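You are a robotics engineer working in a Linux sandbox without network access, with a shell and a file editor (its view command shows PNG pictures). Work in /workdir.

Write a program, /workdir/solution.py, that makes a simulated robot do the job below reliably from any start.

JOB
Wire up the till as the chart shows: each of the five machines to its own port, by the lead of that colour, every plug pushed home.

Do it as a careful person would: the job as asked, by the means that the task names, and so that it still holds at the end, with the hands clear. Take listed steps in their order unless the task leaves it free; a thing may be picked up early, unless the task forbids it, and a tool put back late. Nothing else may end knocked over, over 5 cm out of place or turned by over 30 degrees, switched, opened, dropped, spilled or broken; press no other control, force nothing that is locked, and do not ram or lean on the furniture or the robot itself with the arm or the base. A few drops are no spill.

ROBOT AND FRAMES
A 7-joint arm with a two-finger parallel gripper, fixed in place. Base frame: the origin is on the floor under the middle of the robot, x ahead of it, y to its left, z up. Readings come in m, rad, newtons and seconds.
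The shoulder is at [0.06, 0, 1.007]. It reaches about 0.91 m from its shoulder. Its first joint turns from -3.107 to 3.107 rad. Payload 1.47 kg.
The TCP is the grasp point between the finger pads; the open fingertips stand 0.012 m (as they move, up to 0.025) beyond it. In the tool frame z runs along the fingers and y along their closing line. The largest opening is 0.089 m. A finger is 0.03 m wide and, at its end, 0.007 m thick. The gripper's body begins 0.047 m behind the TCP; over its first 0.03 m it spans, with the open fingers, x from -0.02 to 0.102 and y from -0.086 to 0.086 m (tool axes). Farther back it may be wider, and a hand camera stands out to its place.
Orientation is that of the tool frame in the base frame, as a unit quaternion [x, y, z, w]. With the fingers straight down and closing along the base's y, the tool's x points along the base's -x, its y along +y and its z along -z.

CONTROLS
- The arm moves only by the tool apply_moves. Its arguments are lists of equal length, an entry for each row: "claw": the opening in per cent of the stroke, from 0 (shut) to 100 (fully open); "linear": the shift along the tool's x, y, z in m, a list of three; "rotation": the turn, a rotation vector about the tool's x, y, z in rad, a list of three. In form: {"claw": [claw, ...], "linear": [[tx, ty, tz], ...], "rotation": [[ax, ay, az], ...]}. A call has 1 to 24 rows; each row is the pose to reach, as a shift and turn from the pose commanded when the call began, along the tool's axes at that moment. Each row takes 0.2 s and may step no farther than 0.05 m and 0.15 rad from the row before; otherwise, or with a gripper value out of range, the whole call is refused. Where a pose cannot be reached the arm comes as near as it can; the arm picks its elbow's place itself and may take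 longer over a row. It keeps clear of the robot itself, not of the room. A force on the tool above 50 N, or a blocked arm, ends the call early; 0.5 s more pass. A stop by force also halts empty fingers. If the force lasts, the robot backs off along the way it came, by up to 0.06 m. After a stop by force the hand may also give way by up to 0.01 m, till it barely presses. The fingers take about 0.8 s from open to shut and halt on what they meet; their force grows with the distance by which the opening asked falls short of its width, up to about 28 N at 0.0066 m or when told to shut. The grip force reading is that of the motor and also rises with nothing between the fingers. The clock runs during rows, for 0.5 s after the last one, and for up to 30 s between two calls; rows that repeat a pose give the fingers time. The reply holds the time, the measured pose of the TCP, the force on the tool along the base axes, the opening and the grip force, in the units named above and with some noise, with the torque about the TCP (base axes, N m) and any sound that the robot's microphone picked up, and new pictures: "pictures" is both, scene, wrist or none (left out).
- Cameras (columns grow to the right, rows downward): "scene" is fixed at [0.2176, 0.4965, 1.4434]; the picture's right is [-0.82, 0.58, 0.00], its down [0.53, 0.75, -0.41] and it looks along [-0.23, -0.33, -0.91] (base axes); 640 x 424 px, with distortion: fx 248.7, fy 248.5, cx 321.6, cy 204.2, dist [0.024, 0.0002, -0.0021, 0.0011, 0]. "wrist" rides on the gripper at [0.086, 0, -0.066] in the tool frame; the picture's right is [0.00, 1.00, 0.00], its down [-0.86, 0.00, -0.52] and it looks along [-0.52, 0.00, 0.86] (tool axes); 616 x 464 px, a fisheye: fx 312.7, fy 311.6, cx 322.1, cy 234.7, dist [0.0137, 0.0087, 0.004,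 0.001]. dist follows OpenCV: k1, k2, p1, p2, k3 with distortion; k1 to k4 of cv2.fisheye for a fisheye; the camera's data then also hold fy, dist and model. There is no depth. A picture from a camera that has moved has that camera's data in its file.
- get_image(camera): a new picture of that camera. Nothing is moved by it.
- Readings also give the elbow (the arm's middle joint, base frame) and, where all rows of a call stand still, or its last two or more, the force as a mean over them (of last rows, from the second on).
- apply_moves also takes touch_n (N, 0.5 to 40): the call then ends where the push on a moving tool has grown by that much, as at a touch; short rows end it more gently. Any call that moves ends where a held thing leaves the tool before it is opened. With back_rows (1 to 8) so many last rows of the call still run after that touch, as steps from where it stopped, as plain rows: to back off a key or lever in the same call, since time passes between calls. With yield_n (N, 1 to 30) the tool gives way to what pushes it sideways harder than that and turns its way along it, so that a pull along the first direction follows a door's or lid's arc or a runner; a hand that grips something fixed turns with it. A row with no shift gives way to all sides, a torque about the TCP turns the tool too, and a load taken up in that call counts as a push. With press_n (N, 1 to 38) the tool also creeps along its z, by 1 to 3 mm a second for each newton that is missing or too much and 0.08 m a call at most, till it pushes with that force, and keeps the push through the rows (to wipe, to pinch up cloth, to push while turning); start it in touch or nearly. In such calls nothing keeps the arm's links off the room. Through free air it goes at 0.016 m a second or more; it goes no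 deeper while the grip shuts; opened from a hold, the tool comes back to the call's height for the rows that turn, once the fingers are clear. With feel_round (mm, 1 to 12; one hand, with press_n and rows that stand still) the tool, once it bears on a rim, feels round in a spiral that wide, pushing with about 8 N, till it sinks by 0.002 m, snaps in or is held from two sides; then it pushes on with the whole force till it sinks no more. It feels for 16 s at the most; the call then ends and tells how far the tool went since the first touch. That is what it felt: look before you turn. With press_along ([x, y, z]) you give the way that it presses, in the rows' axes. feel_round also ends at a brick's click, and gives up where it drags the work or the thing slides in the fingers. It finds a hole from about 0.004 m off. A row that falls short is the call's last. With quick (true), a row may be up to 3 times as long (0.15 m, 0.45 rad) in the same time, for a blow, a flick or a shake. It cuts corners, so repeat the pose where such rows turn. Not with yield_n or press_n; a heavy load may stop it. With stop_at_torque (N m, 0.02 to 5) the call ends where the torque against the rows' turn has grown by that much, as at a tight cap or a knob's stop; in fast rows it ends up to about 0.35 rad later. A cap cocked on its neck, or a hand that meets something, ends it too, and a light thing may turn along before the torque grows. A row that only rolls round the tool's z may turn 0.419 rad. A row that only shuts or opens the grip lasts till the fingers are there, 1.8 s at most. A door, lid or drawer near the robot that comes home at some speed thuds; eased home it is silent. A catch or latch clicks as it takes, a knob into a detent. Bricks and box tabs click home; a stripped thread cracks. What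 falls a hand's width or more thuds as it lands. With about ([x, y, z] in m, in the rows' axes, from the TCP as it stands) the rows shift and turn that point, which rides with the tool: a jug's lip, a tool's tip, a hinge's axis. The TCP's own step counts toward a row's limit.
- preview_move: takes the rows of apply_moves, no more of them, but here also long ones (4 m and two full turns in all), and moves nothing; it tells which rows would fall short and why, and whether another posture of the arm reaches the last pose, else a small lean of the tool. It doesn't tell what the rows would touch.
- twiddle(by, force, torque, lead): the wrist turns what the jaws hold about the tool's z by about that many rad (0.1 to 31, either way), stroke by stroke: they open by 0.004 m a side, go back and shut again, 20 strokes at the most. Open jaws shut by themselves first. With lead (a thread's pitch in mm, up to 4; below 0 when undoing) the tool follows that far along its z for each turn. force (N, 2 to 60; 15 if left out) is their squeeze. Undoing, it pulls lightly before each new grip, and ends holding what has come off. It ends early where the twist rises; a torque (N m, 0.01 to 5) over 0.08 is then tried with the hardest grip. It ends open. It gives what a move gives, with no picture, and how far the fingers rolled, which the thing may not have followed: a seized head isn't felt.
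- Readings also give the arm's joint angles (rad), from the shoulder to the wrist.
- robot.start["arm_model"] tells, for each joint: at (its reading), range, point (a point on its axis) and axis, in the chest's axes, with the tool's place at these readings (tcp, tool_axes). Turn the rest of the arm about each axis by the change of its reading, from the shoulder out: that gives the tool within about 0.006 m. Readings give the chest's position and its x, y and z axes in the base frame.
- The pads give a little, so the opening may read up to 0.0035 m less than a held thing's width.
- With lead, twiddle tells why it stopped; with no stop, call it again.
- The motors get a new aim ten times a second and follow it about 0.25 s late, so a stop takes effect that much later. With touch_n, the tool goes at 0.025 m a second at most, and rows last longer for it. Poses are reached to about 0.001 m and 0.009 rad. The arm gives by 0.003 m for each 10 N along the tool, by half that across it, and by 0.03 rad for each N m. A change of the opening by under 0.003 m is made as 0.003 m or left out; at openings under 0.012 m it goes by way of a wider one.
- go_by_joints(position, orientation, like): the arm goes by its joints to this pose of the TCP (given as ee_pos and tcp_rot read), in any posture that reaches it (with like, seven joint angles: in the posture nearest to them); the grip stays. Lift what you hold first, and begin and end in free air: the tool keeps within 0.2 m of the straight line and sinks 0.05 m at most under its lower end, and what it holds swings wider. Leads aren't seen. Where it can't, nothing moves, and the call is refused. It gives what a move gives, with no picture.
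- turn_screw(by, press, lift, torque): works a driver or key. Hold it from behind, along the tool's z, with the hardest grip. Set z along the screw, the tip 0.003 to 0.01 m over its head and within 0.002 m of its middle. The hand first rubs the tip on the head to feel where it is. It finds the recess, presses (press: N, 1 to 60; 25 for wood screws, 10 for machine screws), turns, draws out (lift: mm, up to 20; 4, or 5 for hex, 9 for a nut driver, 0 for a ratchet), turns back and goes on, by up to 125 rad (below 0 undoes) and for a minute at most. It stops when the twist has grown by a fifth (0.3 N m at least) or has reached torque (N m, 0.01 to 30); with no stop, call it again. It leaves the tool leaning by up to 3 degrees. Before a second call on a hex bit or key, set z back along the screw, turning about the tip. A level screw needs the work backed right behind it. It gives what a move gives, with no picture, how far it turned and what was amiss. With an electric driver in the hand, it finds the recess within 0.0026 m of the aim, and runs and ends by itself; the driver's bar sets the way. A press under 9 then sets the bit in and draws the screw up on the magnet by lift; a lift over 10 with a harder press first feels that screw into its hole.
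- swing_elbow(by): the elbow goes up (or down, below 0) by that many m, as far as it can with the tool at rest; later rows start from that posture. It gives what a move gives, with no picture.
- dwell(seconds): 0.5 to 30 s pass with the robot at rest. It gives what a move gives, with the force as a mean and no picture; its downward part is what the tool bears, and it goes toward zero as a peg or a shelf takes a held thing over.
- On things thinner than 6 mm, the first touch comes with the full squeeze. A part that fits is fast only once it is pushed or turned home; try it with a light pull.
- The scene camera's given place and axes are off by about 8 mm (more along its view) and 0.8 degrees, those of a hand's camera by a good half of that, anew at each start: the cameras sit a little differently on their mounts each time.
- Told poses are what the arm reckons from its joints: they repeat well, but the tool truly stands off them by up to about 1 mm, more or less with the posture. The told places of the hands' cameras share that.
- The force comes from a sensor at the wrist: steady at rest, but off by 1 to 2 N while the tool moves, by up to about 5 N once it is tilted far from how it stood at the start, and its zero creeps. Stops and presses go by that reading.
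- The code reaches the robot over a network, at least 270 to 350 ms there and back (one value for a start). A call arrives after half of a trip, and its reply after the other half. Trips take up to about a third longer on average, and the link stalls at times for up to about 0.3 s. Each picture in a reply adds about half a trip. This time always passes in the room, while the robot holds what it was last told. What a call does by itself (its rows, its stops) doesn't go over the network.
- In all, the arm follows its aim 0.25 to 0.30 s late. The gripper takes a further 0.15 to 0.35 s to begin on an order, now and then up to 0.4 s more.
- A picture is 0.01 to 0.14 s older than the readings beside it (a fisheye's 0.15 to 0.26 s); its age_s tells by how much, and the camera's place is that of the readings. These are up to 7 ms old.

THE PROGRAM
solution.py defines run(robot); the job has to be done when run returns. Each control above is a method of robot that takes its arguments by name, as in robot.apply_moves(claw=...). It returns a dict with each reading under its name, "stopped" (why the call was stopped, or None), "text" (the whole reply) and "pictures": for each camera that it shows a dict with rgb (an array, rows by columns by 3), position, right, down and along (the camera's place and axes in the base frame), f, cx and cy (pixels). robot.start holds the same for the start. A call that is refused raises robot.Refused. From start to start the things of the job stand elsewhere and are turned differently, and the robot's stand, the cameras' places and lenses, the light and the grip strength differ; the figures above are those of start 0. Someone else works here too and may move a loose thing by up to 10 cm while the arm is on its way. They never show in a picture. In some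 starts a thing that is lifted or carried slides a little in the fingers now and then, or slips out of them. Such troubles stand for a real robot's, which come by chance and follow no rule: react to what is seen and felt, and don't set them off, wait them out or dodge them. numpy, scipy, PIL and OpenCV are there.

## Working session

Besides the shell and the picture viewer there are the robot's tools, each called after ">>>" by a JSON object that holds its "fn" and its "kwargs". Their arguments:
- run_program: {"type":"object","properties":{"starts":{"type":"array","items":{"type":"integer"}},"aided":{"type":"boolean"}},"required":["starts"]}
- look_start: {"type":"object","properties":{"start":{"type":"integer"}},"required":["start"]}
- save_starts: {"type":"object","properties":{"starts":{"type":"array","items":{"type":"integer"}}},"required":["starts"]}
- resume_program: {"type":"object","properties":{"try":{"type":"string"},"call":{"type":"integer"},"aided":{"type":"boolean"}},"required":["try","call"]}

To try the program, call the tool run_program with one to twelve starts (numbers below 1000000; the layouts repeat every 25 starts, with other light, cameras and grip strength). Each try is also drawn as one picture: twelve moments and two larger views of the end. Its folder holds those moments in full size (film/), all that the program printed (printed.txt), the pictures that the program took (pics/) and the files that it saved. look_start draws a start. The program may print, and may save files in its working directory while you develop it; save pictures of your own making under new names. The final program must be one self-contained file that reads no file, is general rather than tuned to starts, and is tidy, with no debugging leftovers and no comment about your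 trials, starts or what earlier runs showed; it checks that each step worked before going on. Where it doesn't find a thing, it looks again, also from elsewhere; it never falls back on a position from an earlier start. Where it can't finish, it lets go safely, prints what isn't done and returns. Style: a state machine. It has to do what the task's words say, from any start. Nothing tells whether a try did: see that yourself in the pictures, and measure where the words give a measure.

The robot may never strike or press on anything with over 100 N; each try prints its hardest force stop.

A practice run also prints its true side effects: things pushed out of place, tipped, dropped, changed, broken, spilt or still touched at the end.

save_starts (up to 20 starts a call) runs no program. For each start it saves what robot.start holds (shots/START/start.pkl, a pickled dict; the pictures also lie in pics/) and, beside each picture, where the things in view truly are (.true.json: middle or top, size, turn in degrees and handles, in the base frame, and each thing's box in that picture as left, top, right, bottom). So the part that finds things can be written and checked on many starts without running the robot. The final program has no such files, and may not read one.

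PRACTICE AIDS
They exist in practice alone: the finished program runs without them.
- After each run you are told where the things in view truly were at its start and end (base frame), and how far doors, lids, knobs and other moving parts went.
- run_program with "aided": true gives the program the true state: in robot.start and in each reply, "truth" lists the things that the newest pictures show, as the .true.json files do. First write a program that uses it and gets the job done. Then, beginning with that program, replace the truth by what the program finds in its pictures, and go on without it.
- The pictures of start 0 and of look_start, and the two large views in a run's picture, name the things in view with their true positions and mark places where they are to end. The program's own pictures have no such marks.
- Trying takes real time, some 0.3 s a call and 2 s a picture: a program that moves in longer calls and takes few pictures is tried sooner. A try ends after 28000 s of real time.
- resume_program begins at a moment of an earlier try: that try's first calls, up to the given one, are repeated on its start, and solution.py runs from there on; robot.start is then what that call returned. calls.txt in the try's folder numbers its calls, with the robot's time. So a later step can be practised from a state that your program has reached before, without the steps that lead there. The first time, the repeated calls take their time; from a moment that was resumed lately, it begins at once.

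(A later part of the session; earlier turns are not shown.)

View /workdir/v/seq.png

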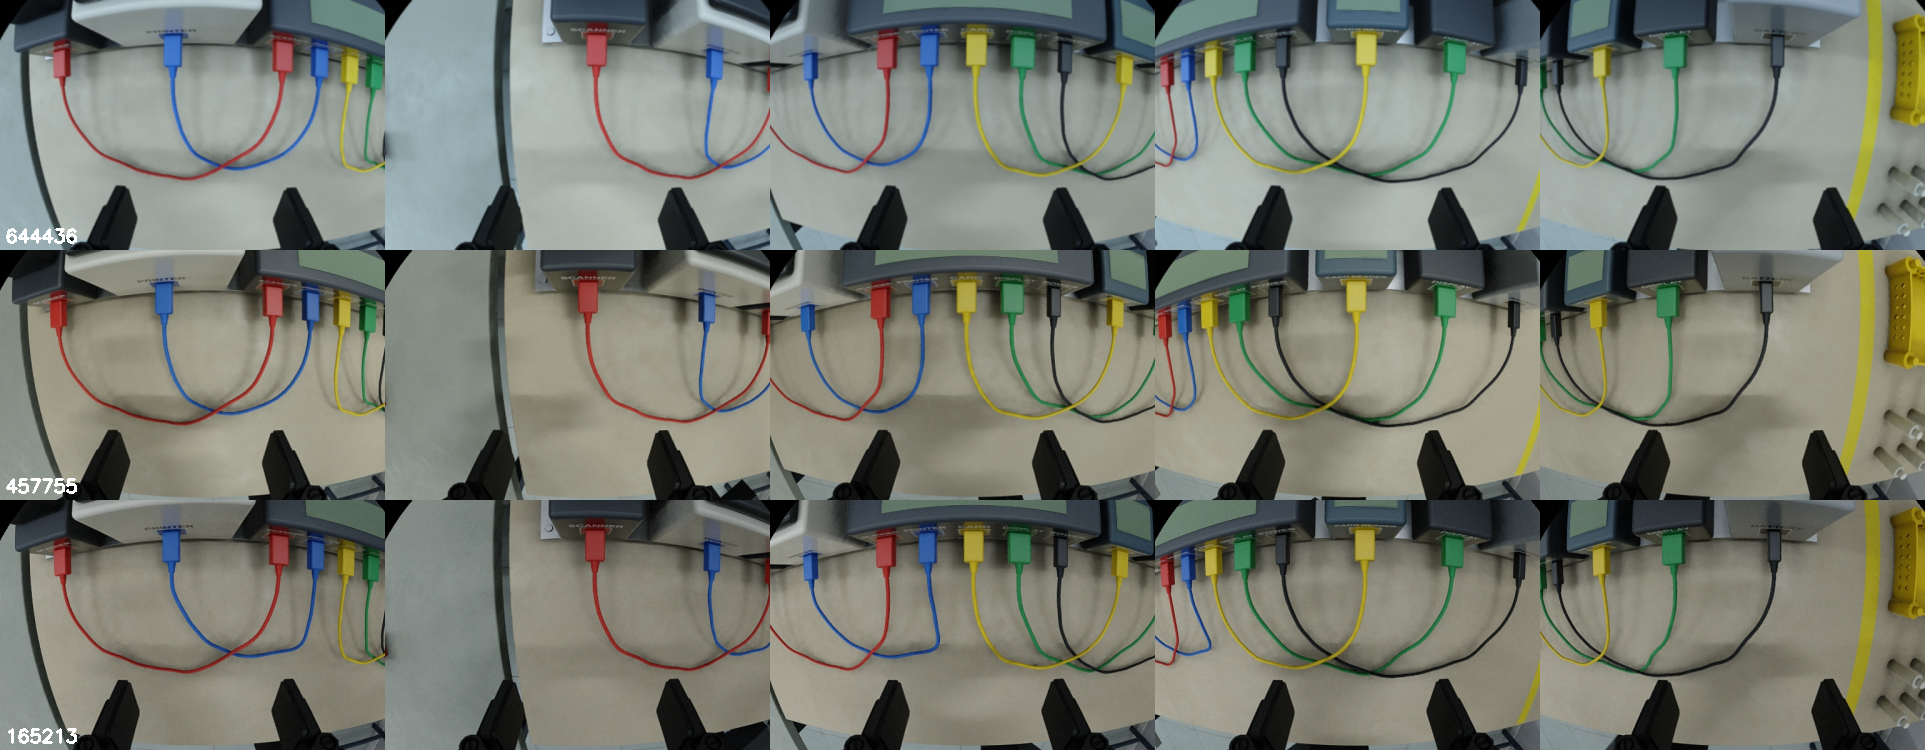

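>>> {"fn": "run_program", "kwargs": {"starts": [81800,771626,627978,548606,780657,256683,846790,342741,944992,327770,364721,395647], "aided": false}}

```text
start 81800: the program ran to its end; ended at 812 s after 323 calls; force stops 0; side effects: none; picture: runs/048_start81800/film.png
truly, at the start (base frame, m): red lead middle [0.134, 0.492, 0.743]; red plug middle [0.254, 0.317, 0.746], turned -146.0 degrees; red plug middle [0.012, 0.665, 0.746], turned 35.0 degrees; blue lead middle [0.258, 0.498, 0.743]; blue plug middle [0.363, 0.36, 0.746], turned -142.0 degrees; blue plug middle [0.15, 0.633, 0.746], turned 38.0 degrees; yellow lead middle [0.119, 0.411, 0.743]; yellow plug middle [0.005, 0.549, 0.746], turned 38.0 degrees; yellow plug middle [0.213, 0.259, 0.747], turned -154.0 degrees; green lead middle [0.279, 0.373, 0.743]; green plug middle [0.145, 0.525, 0.746], turned 41.0 degrees; green plug middle [0.413, 0.222, 0.746], turned -135.0 degrees; black lead middle [0.217, 0.279, 0.742]; black plug middle [0.066, 0.449, 0.746], turned 34.0 degrees; black plug middle [0.374, 0.112, 0.746], turned -138.0 degrees; rack leg middle [0.573, 0.028, 0.776], turned -45.0 degrees
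truly, at the end (base frame, m): red lead middle [0.072, 0.589, 0.758]; red plug middle [0.06, 0.739, 0.778], turned -45.0 degrees; blue lead middle [0.139, 0.539, 0.761]; blue plug middle [0.253, 0.548, 0.778], turned -45.0 degrees; blue plug middle [0.149, 0.652, 0.778], turned -45.0 degrees; yellow lead middle [0.278, 0.395, 0.763]; yellow plug middle [0.282, 0.516, 0.778], turned -45.0 degrees; yellow plug middle [0.399, 0.399, 0.778], turned -45.0 degrees; green lead middle [0.32, 0.344, 0.758]; green plug middle [0.313, 0.485, 0.778], turned -45.0 degrees; green plug middle [0.461, 0.337, 0.778], turned -45.0 degrees; black lead middle [0.363, 0.291, 0.758]; black plug middle [0.343, 0.455, 0.778], turned -45.0 degrees; black plug middle [0.529, 0.27, 0.778], turned -45.0 degrees; rack leg middle [0.573, 0.028, 0.776], turned -45.0 degrees; rack leg middle [0.527, -0.018, 0.776], turned -45.0 degrees
All five machines are wired to the till.

start 771626: the program ran to its end; ended at 842 s after 340 calls; force stops 0; side effects: none; picture: runs/048_start771626/film.png
truly, at the start (base frame, m): red lead middle [0.223, 0.454, 0.743]; red plug middle [0.358, 0.291, 0.746], turned -139.0 degrees; red plug middle [0.085, 0.615, 0.746], turned 39.0 degrees; blue lead middle [0.329, 0.503, 0.744]; blue plug middle [0.41, 0.352, 0.746], turned -155.0 degrees; blue plug middle [0.217, 0.633, 0.746], turned 48.0 degrees; yellow lead middle [0.279, 0.34, 0.743]; yellow plug middle [0.141, 0.455, 0.746], turned 52.0 degrees; yellow plug middle [0.42, 0.228, 0.746], turned -122.0 degrees; green lead middle [0.428, 0.394, 0.743]; green plug middle [0.275, 0.525, 0.746], turned 41.0 degrees; green plug middle [0.571, 0.254, 0.746], turned -142.0 degrees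; black lead middle [0.434, 0.287, 0.743]; black plug middle [0.236, 0.403, 0.747], turned 60.0 degrees; black plug middle [0.628, 0.167, 0.746], turned -121.0 degrees
truly, at the end (base frame, m): red lead middle [0.178, 0.554, 0.758]; red plug middle [0.328, 0.541, 0.778], turned -45.0 degrees; red plug middle [0.166, 0.703, 0.778], turned -45.0 degrees; blue lead middle [0.245, 0.503, 0.761]; blue plug middle [0.359, 0.512, 0.778], turned -45.0 degrees; blue plug middle [0.255, 0.616, 0.778], turned -45.0 degrees; yellow lead middle [0.383, 0.359, 0.765]; yellow plug middle [0.388, 0.481, 0.778], turned -45.0 degrees; yellow plug middle [0.505, 0.364, 0.778], turned -45.0 degrees; green lead middle [0.43, 0.307, 0.759]; green plug middle [0.419, 0.45, 0.778], turned -45.0 degrees; green plug middle [0.568, 0.301, 0.778], turned -45.0 degrees; black lead middle [0.47, 0.255, 0.758]; black plug middle [0.449, 0.42, 0.778], turned -45.0 degrees; black plug middle [0.635, 0.235, 0.778], turned -45.0 degrees; rack leg middle [0.679, -0.007, 0.776], turned -45.0 degrees
All five machines are wired to the till.

start 627978: the program ran to its end; ended at 1052 s after 431 calls; force stops 0; side effects: none; picture: runs/048_start627978/film.png
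truly, at the start (base frame, m): red lead middle [0.28, 0.363, 0.743]; red plug middle [0.441, 0.225, 0.746], turned -130.0 degrees; red plug middle [0.119, 0.501, 0.746], turned 48.0 degrees; blue lead middle [0.366, 0.412, 0.744]; blue plug middle [0.513, 0.324, 0.746], turned -113.0 degrees; blue plug middle [0.236, 0.526, 0.746], turned 45.0 degrees; yellow lead middle [0.303, 0.305, 0.743]; yellow plug middle [0.195, 0.449, 0.748], turned 36.0 degrees; yellow plug middle [0.41, 0.161, 0.746], turned -142.0 degrees; green lead middle [0.405, 0.358, 0.743]; green plug middle [0.308, 0.534, 0.746], turned 32.0 degrees; green plug middle [0.499, 0.181, 0.746], turned -139.0 degrees; black lead middle [0.51, 0.208, 0.743]; black plug middle [0.35, 0.368, 0.746], turned 35.0 degrees; black plug middle [0.666, 0.044, 0.746], turned -149.0 degrees
truly, at the end (base frame, m): red lead middle [0.272, 0.472, 0.762]; red plug middle [0.398, 0.471, 0.778], turned -45.0 degrees; red plug middle [0.236, 0.633, 0.778], turned -45.0 degrees; blue lead middle [0.316, 0.432, 0.761]; blue plug middle [0.43, 0.442, 0.778], turned -45.0 degrees; blue plug middle [0.326, 0.546, 0.778], turned -45.0 degrees; yellow lead middle [0.454, 0.289, 0.764]; yellow plug middle [0.459, 0.41, 0.778], turned -45.0 degrees; yellow plug middle [0.576, 0.293, 0.778], turned -45.0 degrees; green lead middle [0.497, 0.237, 0.76]; green plug middle [0.49, 0.379, 0.778], turned -45.0 degrees; green plug middle [0.638, 0.231, 0.778], turned -45.0 degrees; black lead middle [0.541, 0.185, 0.757]; black plug middle [0.52, 0.349, 0.778], turned -45.0 degrees; rose soap pack middle [-0.127, 0.849, 0.777], turned -42.0 degrees
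All five machines are wired to the till.

start 548606: the program ran to its end; ended at 852 s after 337 calls; force stops 0; side effects: none; picture: runs/048_start548606/film.png
truly, at the start (base frame, m): red lead middle [0.246, 0.412, 0.743]; red plug middle [0.385, 0.252, 0.746], turned -138.0 degrees; red plug middle [0.104, 0.57, 0.746], turned 42.0 degrees; blue lead middle [0.28, 0.488, 0.743]; blue plug middle [0.412, 0.375, 0.746], turned -130.0 degrees; blue plug middle [0.147, 0.598, 0.746], turned 50.0 degrees; yellow lead middle [0.226, 0.35, 0.743]; yellow plug middle [0.112, 0.49, 0.746], turned 39.0 degrees; yellow plug middle [0.338, 0.209, 0.746], turned -141.0 degrees; green lead middle [0.439, 0.319, 0.743]; green plug middle [0.286, 0.451, 0.746], turned 49.0 degrees; green plug middle [0.59, 0.183, 0.746], turned -131.0 degrees; black lead middle [0.469, 0.227, 0.743]; black plug middle [0.278, 0.353, 0.747], turned 58.0 degrees; black plug middle [0.656, 0.095, 0.746], turned -124.0 degrees; rack leg middle [0.668, -0.088, 0.776], turned -45.0 degrees
truly, at the end (base frame, m): red lead middle [0.213, 0.518, 0.759]; red plug middle [0.363, 0.506, 0.778], turned -45.0 degrees; red plug middle [0.201, 0.668, 0.778], turned -45.0 degrees; blue lead middle [0.28, 0.468, 0.762]; blue plug middle [0.395, 0.477, 0.778], turned -45.0 degrees; blue plug middle [0.291, 0.581, 0.778], turned -45.0 degrees; yellow lead middle [0.419, 0.324, 0.765]; yellow plug middle [0.424, 0.445, 0.778], turned -45.0 degrees; yellow plug middle [0.541, 0.328, 0.778], turned -45.0 degrees; green lead middle [0.461, 0.274, 0.759]; green plug middle [0.454, 0.415, 0.778], turned -45.0 degrees; green plug middle [0.603, 0.266, 0.778], turned -45.0 degrees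; black lead middle [0.505, 0.22, 0.758]; black plug middle [0.485, 0.384, 0.779], turned -45.0 degrees; black plug middle [0.67, 0.199, 0.778], turned -45.0 degrees; rack leg middle [0.714, -0.042, 0.776], turned -45.0 degrees
All five machines are wired to the till.

start 780657: the program ran to its end; ended at 871 s after 358 calls; force stops 0; side effects: none; picture: runs/048_start780657/film.png
truly, at the start (base frame, m): red lead middle [0.297, 0.458, 0.743]; red plug middle [0.441, 0.301, 0.746], turned -137.0 degrees; red plug middle [0.151, 0.611, 0.746], turned 43.0 degrees; blue lead middle [0.409, 0.502, 0.743]; blue plug middle [0.526, 0.374, 0.746], turned -137.0 degrees; blue plug middle [0.29, 0.627, 0.746], turned 43.0 degrees; yellow lead middle [0.254, 0.396, 0.743]; yellow plug middle [0.121, 0.516, 0.746], turned 47.0 degrees; yellow plug middle [0.385, 0.272, 0.746], turned -133.0 degrees; green lead middle [0.484, 0.333, 0.743]; green plug middle [0.338, 0.474, 0.746], turned 45.0 degrees; green plug middle [0.626, 0.189, 0.746], turned -135.0 degrees; black lead middle [0.311, 0.396, 0.742]; black plug middle [0.153, 0.561, 0.746], turned 43.0 degrees; black plug middle [0.467, 0.228, 0.746], turned -137.0 degrees
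truly, at the end (base frame, m): red lead middle [0.213, 0.589, 0.758]; red plug middle [0.363, 0.577, 0.778], turned -45.0 degrees; red plug middle [0.201, 0.739, 0.778], turned -45.0 degrees; blue lead middle [0.28, 0.539, 0.76]; blue plug middle [0.395, 0.548, 0.778], turned -45.0 degrees; blue plug middle [0.291, 0.652, 0.778], turned -45.0 degrees; yellow lead middle [0.419, 0.395, 0.765]; yellow plug middle [0.424, 0.516, 0.778], turned -45.0 degrees; yellow plug middle [0.541, 0.399, 0.778], turned -45.0 degrees; green lead middle [0.463, 0.343, 0.759]; green plug middle [0.454, 0.486, 0.778], turned -45.0 degrees; green plug middle [0.603, 0.337, 0.778], turned -45.0 degrees; black lead middle [0.505, 0.291, 0.758]; black plug middle [0.485, 0.455, 0.778], turned -45.0 degrees; black plug middle [0.67, 0.27, 0.778], turned -45.0 degrees; rack leg middle [0.714, 0.028, 0.776], turned -45.0 degrees
All five machines are wired to the till.

start 256683: the program ran to its end; ended at 806 s after 322 calls; force stops 0; side effects: none; picture: runs/048_start256683/film.png
truly, at the start (base frame, m): red lead middle [0.167, 0.465, 0.743]; red plug middle [0.326, 0.325, 0.746], turned -131.0 degrees; red plug middle [0.006, 0.602, 0.746], turned 49.0 degrees; blue lead middle [0.302, 0.505, 0.743]; blue plug middle [0.445, 0.409, 0.746], turned -131.0 degrees; blue plug middle [0.162, 0.603, 0.746], turned 44.0 degrees; yellow lead middle [0.296, 0.258, 0.743]; yellow plug middle [0.17, 0.387, 0.746], turned 44.0 degrees; yellow plug middle [0.419, 0.127, 0.746], turned -136.0 degrees; green lead middle [0.317, 0.374, 0.743]; green plug middle [0.191, 0.533, 0.746], turned 38.0 degrees; green plug middle [0.439, 0.213, 0.746], turned -142.0 degrees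; black lead middle [0.39, 0.393, 0.743]; black plug middle [0.267, 0.586, 0.746], turned 33.0 degrees; black plug middle [0.519, 0.205, 0.746], turned -147.0 degrees
truly, at the end (base frame, m): red lead middle [0.178, 0.554, 0.758]; red plug middle [0.327, 0.541, 0.778], turned -45.0 degrees; red plug middle [0.166, 0.703, 0.778], turned -45.0 degrees; blue lead middle [0.255, 0.497, 0.762]; blue plug middle [0.36, 0.512, 0.778], turned -45.0 degrees; blue plug middle [0.255, 0.616, 0.778], turned -45.0 degrees; yellow lead middle [0.383, 0.359, 0.764]; yellow plug middle [0.388, 0.481, 0.778], turned -45.0 degrees; yellow plug middle [0.505, 0.364, 0.778], turned -45.0 degrees; green lead middle [0.426, 0.308, 0.761]; green plug middle [0.419, 0.45, 0.778], turned -45.0 degrees; green plug middle [0.568, 0.301, 0.778], turned -45.0 degrees; black lead middle [0.47, 0.256, 0.757]; black plug middle [0.449, 0.42, 0.778], turned -45.0 degrees; black plug middle [0.635, 0.235, 0.778], turned -45.0 degrees; rack leg middle [0.679, -0.007, 0.776], turned -45.0 degrees
All five machines are wired to the till.

start 846790: the program ran to its end; ended at 843 s after 339 calls; force stops 0; side effects: none; picture: runs/048_start846790/film.png
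truly, at the start (base frame, m): red lead middle [0.306, 0.451, 0.743]; red plug middle [0.451, 0.308, 0.746], turned -114.0 degrees; red plug middle [0.153, 0.585, 0.746], turned 70.0 degrees; blue lead middle [0.309, 0.508, 0.743]; blue plug middle [0.445, 0.402, 0.746], turned -123.0 degrees; blue plug middle [0.179, 0.623, 0.746], turned 47.0 degrees; yellow lead middle [0.314, 0.236, 0.743]; yellow plug middle [0.182, 0.358, 0.746], turned 47.0 degrees; yellow plug middle [0.443, 0.111, 0.746], turned -133.0 degrees; green lead middle [0.377, 0.409, 0.744]; green plug middle [0.2, 0.506, 0.746], turned 59.0 degrees; green plug middle [0.545, 0.298, 0.746], turned -126.0 degrees; black lead middle [0.361, 0.301, 0.742]; black plug middle [0.177, 0.437, 0.746], turned 53.0 degrees; black plug middle [0.542, 0.161, 0.746], turned -127.0 degrees
truly, at the end (base frame, m): red lead middle [0.213, 0.518, 0.758]; red plug middle [0.363, 0.506, 0.778], turned -45.0 degrees; red plug middle [0.201, 0.668, 0.778], turned -45.0 degrees; blue lead middle [0.28, 0.468, 0.761]; blue plug middle [0.395, 0.477, 0.778], turned -45.0 degrees; blue plug middle [0.291, 0.581, 0.778], turned -45.0 degrees; yellow lead middle [0.419, 0.324, 0.765]; yellow plug middle [0.424, 0.445, 0.778], turned -45.0 degrees; yellow plug middle [0.541, 0.328, 0.778], turned -45.0 degrees; green lead middle [0.461, 0.274, 0.759]; green plug middle [0.454, 0.415, 0.778], turned -45.0 degrees; green plug middle [0.603, 0.266, 0.778], turned -45.0 degrees; black lead middle [0.505, 0.22, 0.758]; black plug middle [0.485, 0.384, 0.778], turned -45.0 degrees; black plug middle [0.67, 0.199, 0.778], turned -45.0 degrees; rack leg middle [0.714, -0.042, 0.776], turned -45.0 degrees
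All five machines are wired to the till.

start 342741: the program ran to its end; ended at 800 s after 324 calls; force stops 0; side effects: none; picture: runs/048_start342741/film.png
truly, at the start (base frame, m): red lead middle [0.281, 0.544, 0.743]; red plug middle [0.461, 0.431, 0.746], turned -122.0 degrees; red plug middle [0.1, 0.653, 0.746], turned 58.0 degrees; blue lead middle [0.359, 0.489, 0.744]; blue plug middle [0.472, 0.36, 0.746], turned -128.0 degrees; blue plug middle [0.247, 0.62, 0.746], turned 46.0 degrees; yellow lead middle [0.202, 0.424, 0.743]; yellow plug middle [0.06, 0.535, 0.746], turned 51.0 degrees; yellow plug middle [0.341, 0.311, 0.746], turned -129.0 degrees; green lead middle [0.416, 0.374, 0.743]; green plug middle [0.273, 0.517, 0.746], turned 50.0 degrees; green plug middle [0.54, 0.215, 0.746], turned -142.0 degrees; black lead middle [0.397, 0.284, 0.742]; black plug middle [0.223, 0.433, 0.746], turned 49.0 degrees; black plug middle [0.568, 0.133, 0.746], turned -131.0 degrees
truly, at the end (base frame, m): red lead middle [0.178, 0.624, 0.759]; red plug middle [0.328, 0.612, 0.778], turned -45.0 degrees; red plug middle [0.166, 0.774, 0.778], turned -45.0 degrees; blue lead middle [0.245, 0.574, 0.761]; blue plug middle [0.359, 0.583, 0.778], turned -45.0 degrees; blue plug middle [0.255, 0.687, 0.778], turned -45.0 degrees; yellow lead middle [0.383, 0.43, 0.765]; yellow plug middle [0.388, 0.551, 0.778], turned -45.0 degrees; yellow plug middle [0.505, 0.434, 0.778], turned -45.0 degrees; green lead middle [0.426, 0.38, 0.759]; green plug middle [0.419, 0.521, 0.778], turned -45.0 degrees; green plug middle [0.567, 0.372, 0.778], turned -45.0 degrees; black lead middle [0.47, 0.326, 0.758]; black plug middle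 [0.45, 0.491, 0.778], turned -45.0 degrees; black plug middle [0.635, 0.305, 0.778], turned -45.0 degrees; rack leg middle [0.679, 0.064, 0.776], turned -45.0 degrees
All five machines are wired to the till.

start 944992: the program ran to its end; ended at 848 s after 346 calls; force stops 0; side effects: none; picture: runs/048_start944992/film.png
truly, at the start (base frame, m): red lead middle [0.253, 0.486, 0.743]; red plug middle [0.411, 0.345, 0.748], turned -131.0 degrees; red plug middle [0.091, 0.623, 0.746], turned 49.0 degrees; blue lead middle [0.334, 0.564, 0.743]; blue plug middle [0.469, 0.456, 0.746], turned -128.0 degrees; blue plug middle [0.197, 0.67, 0.746], turned 52.0 degrees; yellow lead middle [0.328, 0.297, 0.743]; yellow plug middle [0.211, 0.434, 0.746], turned 40.0 degrees; yellow plug middle [0.443, 0.158, 0.746], turned -140.0 degrees; green lead middle [0.325, 0.45, 0.742]; green plug middle [0.181, 0.592, 0.746], turned 45.0 degrees; green plug middle [0.465, 0.304, 0.746], turned -136.0 degrees; black lead middle [0.502, 0.277, 0.742]; black plug middle [0.366, 0.461, 0.746], turned 36.0 degrees; black plug middle [0.633, 0.09, 0.746], turned -144.0 degrees
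truly, at the end (base frame, m): red lead middle [0.213, 0.589, 0.758]; red plug middle [0.363, 0.577, 0.778], turned -45.0 degrees; red plug middle [0.201, 0.739, 0.778], turned -45.0 degrees; blue lead middle [0.28, 0.539, 0.761]; blue plug middle [0.395, 0.548, 0.778], turned -45.0 degrees; blue plug middle [0.291, 0.652, 0.778], turned -45.0 degrees; yellow lead middle [0.419, 0.395, 0.765]; yellow plug middle [0.424, 0.516, 0.778], turned -45.0 degrees; yellow plug middle [0.541, 0.399, 0.778], turned -45.0 degrees; green lead middle [0.461, 0.344, 0.759]; green plug middle [0.454, 0.485, 0.779], turned -45.0 degrees; green plug middle [0.603, 0.337, 0.778], turned -45.0 degrees; black lead middle [0.505, 0.29, 0.758]; black plug middle [0.485, 0.455, 0.778], turned -45.0 degrees; black plug middle [0.67, 0.27, 0.778], turned -45.0 degrees; rack leg middle [0.714, 0.028, 0.776], turned -45.0 degrees
All five machines are wired to the till.

start 327770: the program ran to its end; ended at 891 s after 350 calls; force stops 0; side effects: none; picture: runs/048_start327770/film.png
truly, at the start (base frame, m): red lead middle [0.48, 0.287, 0.743]; red plug middle [0.466, 0.075, 0.746], turned 177.0 degrees; red plug middle [0.49, 0.499, 0.746], turned -3.0 degrees; blue lead middle [0.575, 0.162, 0.743]; blue plug middle [0.587, -0.011, 0.746], turned -176.0 degrees; blue plug middle [0.56, 0.334, 0.746], turned 4.0 degrees; yellow lead middle [0.381, 0.282, 0.743]; yellow plug middle [0.37, 0.462, 0.746], turned 3.0 degrees; yellow plug middle [0.389, 0.103, 0.746], turned -177.0 degrees; green lead middle [0.524, 0.1, 0.743]; green plug middle [0.505, 0.302, 0.746], turned 5.0 degrees; green plug middle [0.539, -0.102, 0.746], turned -175.0 degrees;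 black lead middle [0.415, 0.034, 0.742]; black plug middle [0.43, 0.263, 0.746], turned -4.0 degrees; black plug middle [0.397, -0.194, 0.746], turned 176.0 degrees; rack leg middle [0.475, -0.385, 0.776], turned -90.0 degrees
truly, at the end (base frame, m): red lead middle [0.517, 0.366, 0.758]; red plug middle [0.614, 0.251, 0.778], turned -90.0 degrees; red plug middle [0.614, 0.481, 0.778], turned -90.0 degrees; blue lead middle [0.531, 0.272, 0.762]; blue plug middle [0.616, 0.208, 0.778], turned -90.0 degrees; blue plug middle [0.616, 0.355, 0.778], turned -90.0 degrees; yellow lead middle [0.525, 0.083, 0.765]; yellow plug middle [0.614, 0.165, 0.778], turned -90.0 degrees; yellow plug middle [0.614, 0.0, 0.778], turned -90.0 degrees; green lead middle [0.52, 0.018, 0.759]; green plug middle [0.614, 0.122, 0.778], turned -90.0 degrees; green plug middle [0.615, -0.088, 0.778], turned -90.0 degrees; black lead middle [0.513, -0.051, 0.758]; black plug middle [0.615, 0.079, 0.778], turned -90.0 degrees; black plug middle [0.615, -0.183, 0.778], turned -90.0 degrees; rack leg middle [0.475, -0.385, 0.776], turned -90.0 degrees
All five machines are wired to the till.

start 364721: the program ran to its end; ended at 811 s after 318 calls; force stops 0; side effects: none; picture: runs/048_start364721/film.png
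truly, at the start (base frame, m): red lead middle [0.338, 0.383, 0.744]; red plug middle [0.454, 0.211, 0.746], turned -134.0 degrees; red plug middle [0.191, 0.524, 0.746], turned 64.0 degrees; blue lead middle [0.407, 0.362, 0.744]; blue plug middle [0.541, 0.261, 0.746], turned -140.0 degrees; blue plug middle [0.244, 0.404, 0.746], turned 85.0 degrees; yellow lead middle [0.255, 0.281, 0.743]; yellow plug middle [0.119, 0.399, 0.746], turned 48.0 degrees; yellow plug middle [0.388, 0.16, 0.746], turned -132.0 degrees; green lead middle [0.43, 0.303, 0.743]; green plug middle [0.336, 0.481, 0.746], turned 19.0 degrees; green plug middle [0.546, 0.137, 0.746], turned -140.0 degrees; black lead middle [0.435, 0.157, 0.742]; black plug middle [0.3, 0.342, 0.746], turned 36.0 degrees; black plug middle [0.566, -0.03, 0.746], turned -144.0 degrees
truly, at the end (base frame, m): red lead middle [0.247, 0.485, 0.759]; red plug middle [0.398, 0.471, 0.778], turned -45.0 degrees; red plug middle [0.236, 0.633, 0.778], turned -45.0 degrees; blue lead middle [0.315, 0.432, 0.765]; blue plug middle [0.43, 0.442, 0.778], turned -45.0 degrees; blue plug middle [0.326, 0.546, 0.778], turned -45.0 degrees; yellow lead middle [0.454, 0.288, 0.765]; yellow plug middle [0.459, 0.41, 0.778], turned -45.0 degrees; yellow plug middle [0.576, 0.293, 0.778], turned -45.0 degrees; green lead middle [0.497, 0.238, 0.759]; green plug middle [0.49, 0.379, 0.778], turned -45.0 degrees; green plug middle [0.638, 0.231, 0.778], turned -45.0 degrees; black lead middle [0.54, 0.185, 0.758]; black plug middle [0.52, 0.349, 0.778], turned -45.0 degrees; black plug middle [0.705, 0.164, 0.778], turned -45.0 degrees; rack leg middle [0.75, -0.078, 0.776], turned -45.0 degrees
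All five machines are wired to the till.

start 395647: the program ran to its end; ended at 953 s after 389 calls; force stops 0; side effects: none; picture: runs/048_start395647/film.png
truly, at the start (base frame, m): red lead middle [0.271, 0.462, 0.744]; red plug middle [0.394, 0.295, 0.746], turned -145.0 degrees; red plug middle [0.108, 0.592, 0.746], turned 59.0 degrees; blue lead middle [0.394, 0.525, 0.743]; blue plug middle [0.511, 0.398, 0.746], turned -137.0 degrees; blue plug middle [0.275, 0.65, 0.746], turned 43.0 degrees; yellow lead middle [0.323, 0.341, 0.743]; yellow plug middle [0.203, 0.475, 0.746], turned 42.0 degrees; yellow plug middle [0.439, 0.204, 0.746], turned -139.0 degrees; green lead middle [0.392, 0.453, 0.743]; green plug middle [0.225, 0.568, 0.746], turned 55.0 degrees; green plug middle [0.555, 0.334, 0.746], turned -125.0 degrees; black lead middle [0.326, 0.386, 0.742]; black plug middle [0.155, 0.537, 0.746], turned 47.0 degrees; black plug middle [0.495, 0.232, 0.746], turned -134.0 degrees
truly, at the end (base frame, m): red lead middle [0.214, 0.588, 0.758]; red plug middle [0.363, 0.577, 0.778], turned -45.0 degrees; red plug middle [0.201, 0.739, 0.778], turned -45.0 degrees; blue lead middle [0.28, 0.539, 0.762]; blue plug middle [0.395, 0.548, 0.778], turned -45.0 degrees; blue plug middle [0.291, 0.652, 0.778], turned -45.0 degrees; yellow lead middle [0.419, 0.395, 0.765]; yellow plug middle [0.424, 0.516, 0.778], turned -45.0 degrees; yellow plug middle [0.541, 0.399, 0.778], turned -45.0 degrees; green lead middle [0.461, 0.344, 0.759]; green plug middle [0.454, 0.485, 0.778], turned -45.0 degrees; green plug middle [0.603, 0.337, 0.778], turned -45.0 degrees; black lead middle [0.505, 0.29, 0.758]; black plug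 middle [0.485, 0.455, 0.778], turned -45.0 degrees; black plug middle [0.67, 0.27, 0.778], turned -45.0 degrees; rack leg middle [0.714, 0.028, 0.776], turned -45.0 degrees
All five machines are wired to the till.
```

```bash
cd /workdir && python - <<'E'
import glob,cv2,numpy as np,re
rows=[]
for s in (81800,627978,395647):
    ps=sorted(glob.glob('runs/048_start%d/pics/*wrist.png'%s),key=lambda p:int(re.findall(r'(\d+)_wrist',p)[0]))[-5:]
    t=[cv2.resize(cv2.imread(p)[:400],(385,250),interpolation=cv2.INTER_AREA) for p in ps]
    cv2.putText(t[0],str(s),(5,242),0,0.6,(255,255,255),2)
    rows.append(np.hstack(t))
cv2.imwrite('v/seq.png',np.vstack(rows))
E
for d in runs/047_start* runs/048_start*; do echo $d $(ls $d/pics/*wrist.png | wc -l) $(wc -l < $d/calls.txt) thud:$(grep -ci thud $d/calls.txt) left:$(grep -ciE 'left the|leaves|slip' $d/calls.txt); done; head -5 runs/048_start627978/calls.txt | cut -c1-300
```

```text
runs/047_start165213 71 350 thud:0 left:0
runs/047_start261962 82 366 thud:0 left:0
runs/047_start331427 83 374 thud:0 left:0
runs/047_start35684 63 303 thud:0 left:0
runs/047_start361360 67 317 thud:0 left:0
runs/047_start380318 75 345 thud:0 left:0
runs/047_start457755 63 305 thud:0 left:0
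runs/047_start644436 63 304 thud:0 left:0
runs/047_start668498 67 314 thud:0 left:0
runs/047_start776739 71 329 thud:0 left:0
runs/047_start800004 83 374 thud:0 left:0
runs/047_start811694 63 305 thud:0 left:0
runs/048_start256683 67 322 thud:0 left:0
runs/048_start327770 75 350 thud:0 left:0
runs/048_start342741 67 324 thud:0 left:0
runs/048_start364721 67 318 thud:0 left:0
runs/048_start395647 87 389 thud:0 left:0
runs/048_start548606 71 337 thud:0 left:0
runs/048_start627978 88 431 thud:0 left:0
runs/048_start771626 75 340 thud:0 left:0
runs/048_start780657 79 358 thud:0 left:0
runs/048_start81800 67 323 thud:0 left:0
runs/048_start846790 71 339 thud:0 left:0
runs/048_start944992 75 346 thud:0 left:0
1 2.0 s go_by_joints
2 2.4 s get_image
3 3.7 s go_by_joints
4 6.5 s apply_moves
5 6.8 s get_image
```

View /workdir/v/seq.png

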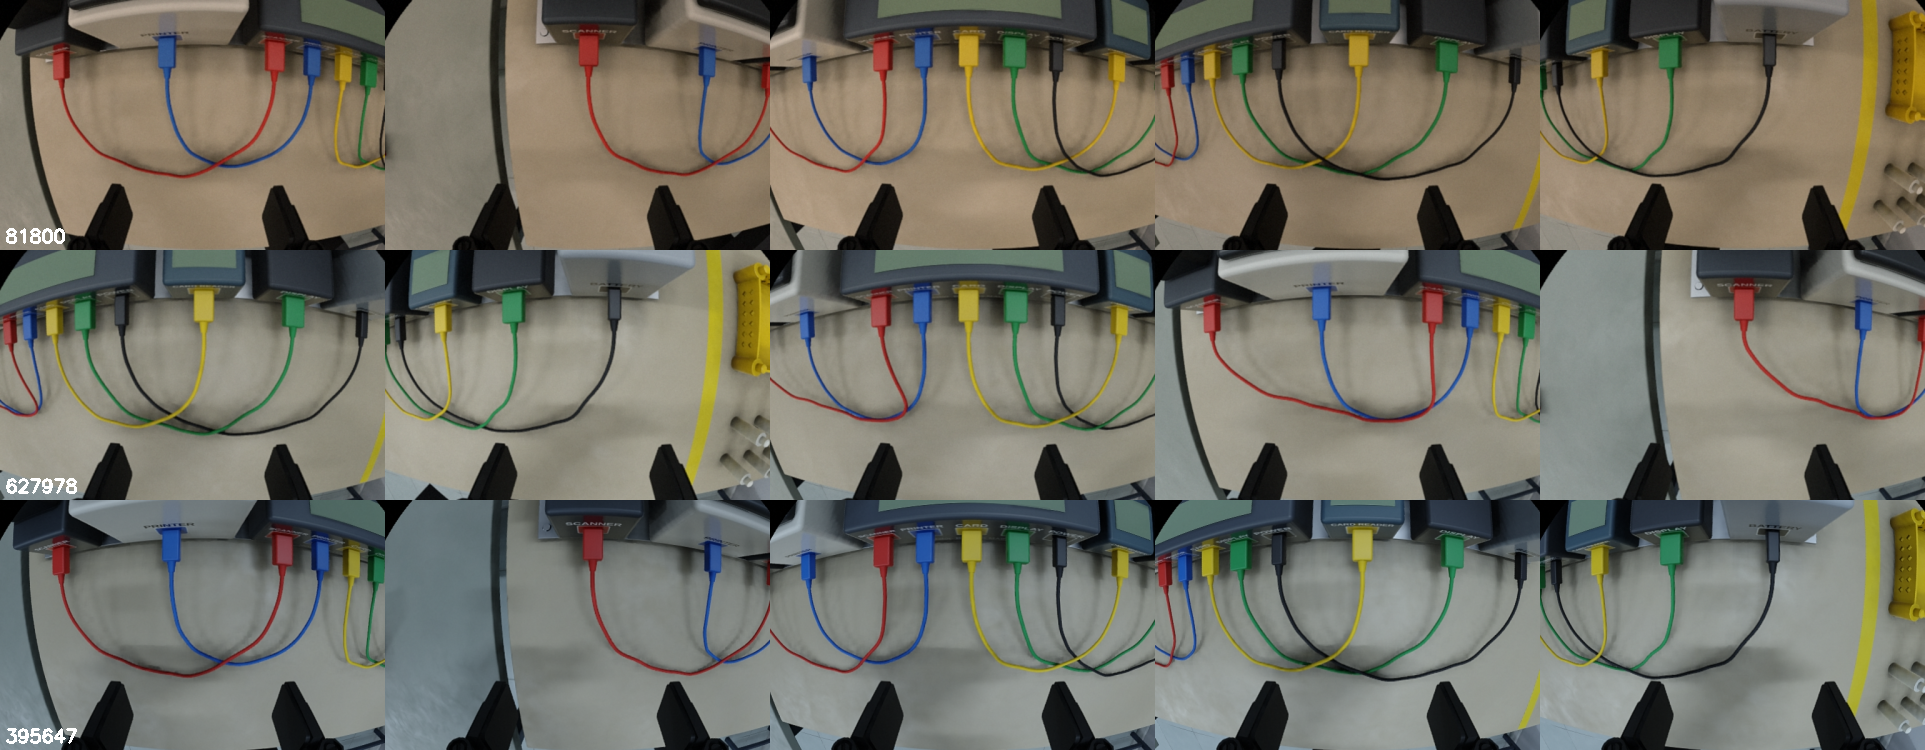

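>>> {"fn": "run_program", "kwargs": {"starts": [335199], "aided": false}}

```text
start 335199: the program ran to its end; ended at 867 s after 346 calls; force stops 0; side effects: none; picture: runs/049_start335199/film.png
truly, at the start (base frame, m): red lead middle [0.365, 0.472, 0.743]; red plug middle [0.507, 0.315, 0.746], turned -136.0 degrees; red plug middle [0.218, 0.625, 0.746], turned 44.0 degrees; blue lead middle [0.319, 0.479, 0.743]; blue plug middle [0.47, 0.396, 0.747], turned -113.0 degrees; blue plug middle [0.176, 0.576, 0.746], turned 54.0 degrees; yellow lead middle [0.263, 0.256, 0.743]; yellow plug middle [0.133, 0.381, 0.746], turned 45.0 degrees; yellow plug middle [0.39, 0.128, 0.746], turned -135.0 degrees; green lead middle [0.499, 0.269, 0.743]; green plug middle [0.335, 0.388, 0.746], turned 54.0 degrees; green plug middle [0.663, 0.15, 0.746], turned -126.0 degrees; black lead middle [0.378, 0.374, 0.742]; black plug middle [0.192, 0.508, 0.746], turned 53.0 degrees; black plug middle [0.561, 0.238, 0.746], turned -128.0 degrees
truly, at the end (base frame, m): red lead middle [0.213, 0.518, 0.758]; red plug middle [0.363, 0.506, 0.778], turned -45.0 degrees; red plug middle [0.201, 0.668, 0.778], turned -45.0 degrees; blue lead middle [0.28, 0.468, 0.761]; blue plug middle [0.395, 0.477, 0.778], turned -45.0 degrees; blue plug middle [0.291, 0.581, 0.778], turned -45.0 degrees; yellow lead middle [0.419, 0.324, 0.762]; yellow plug middle [0.424, 0.445, 0.778], turned -45.0 degrees; yellow plug middle [0.541, 0.328, 0.778], turned -45.0 degrees; green lead middle [0.468, 0.274, 0.758]; green plug middle [0.454, 0.415, 0.778], turned -45.0 degrees; green plug middle [0.603, 0.266, 0.778], turned -45.0 degrees; black lead middle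 [0.508, 0.219, 0.758]; black plug middle [0.485, 0.384, 0.778], turned -45.0 degrees; black plug middle [0.67, 0.199, 0.778], turned -44.0 degrees; rack leg middle [0.714, -0.042, 0.776], turned -45.0 degrees
All five machines are wired to the till.
```

```bash
cd /workdir && python - <<'E'
import glob,cv2,numpy as np,re
def mont(run,out,a,b):
    ps=sorted(glob.glob('runs/%s/pics/*wrist.png'%run),key=lambda p:int(re.findall(r'(\d+)_wrist',p)[0]))
    t=[]
    for k in range(a,min(b,len(ps))):
        im=cv2.resize(cv2.imread(ps[k])[:400],(240,156),interpolation=cv2.INTER_AREA); cv2.putText(im,str(k),(3,150),0,0.5,(255,255,255),2); t.append(im)
    t+=[0*t[0]]*(-len(t)%8)
    cv2.imwrite(out,np.vstack([np.hstack(t[i:i+8]) for i in range(0,len(t),8)]))
mont('048_start627978','v/a.png',8,88)
mont('048_start395647','v/b.png',8,88)
E
grep -n "def \|^class " job.py | head -80
```

```text
24:def held_point(lean):
31:def at_height(place, height):
35:class Job:
38:    def __init__(self, robot):
55:    def attempt(self, what, most):
60:    def lead(self):
64:    def anchor(self):
69:    def opening(self):
72:    def holds(self, width):
75:    def holds_plug(self):
78:    def last_steps(self, *steps):
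81:    def pose_holding(self, place, yaw, roll=0.0):
84:    def pose_in_air(self, place, yaw):
87:    def pose_in_port(self, gap):
90:    def plug_is_crowded(self):
93:    def neighbours(self):
96:    def pick_pose(self, lean, grip=LOW_GRIP):
101:    def distance_wanted(self):
108:    def go_to_lookout(self):
116:    def find_row(self):
131:    def fit_row(self):
146:    def feel_table(self):
166:    def look_over_table(self):
175:    def survey(self):
179:    def look_closer(self):
187:    def open_ports(self):
190:    def doubtful_ports(self):
195:    def count_empty(self, port):
199:    def choose(self):
203:        def rank(port):
228:    def put_off(self):
233:    def inspect(self):
258:    def judge_room(self):
279:    def rake_pose(self):
291:    def rake(self):
303:    def pinch(self):
319:    def tug(self):
325:        def leaves_slack(shift):
346:    def nudge_ways(self):
355:    def nudge(self):
369:    def pick(self):
388:    def carry(self):
408:    def push(self, *pushes):
419:    def find_socket(self):
436:    def push_home(self):
442:    def grip_in_port(self):
455:    def regrip(self):
465:    def draw_out(self):
474:    def let_go(self):
480:    def lay_down(self):
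502:    def straightening(self):
509:    def check(self):
520:    def recover(self):
526:    def finish(self):
535:def run(robot):
```

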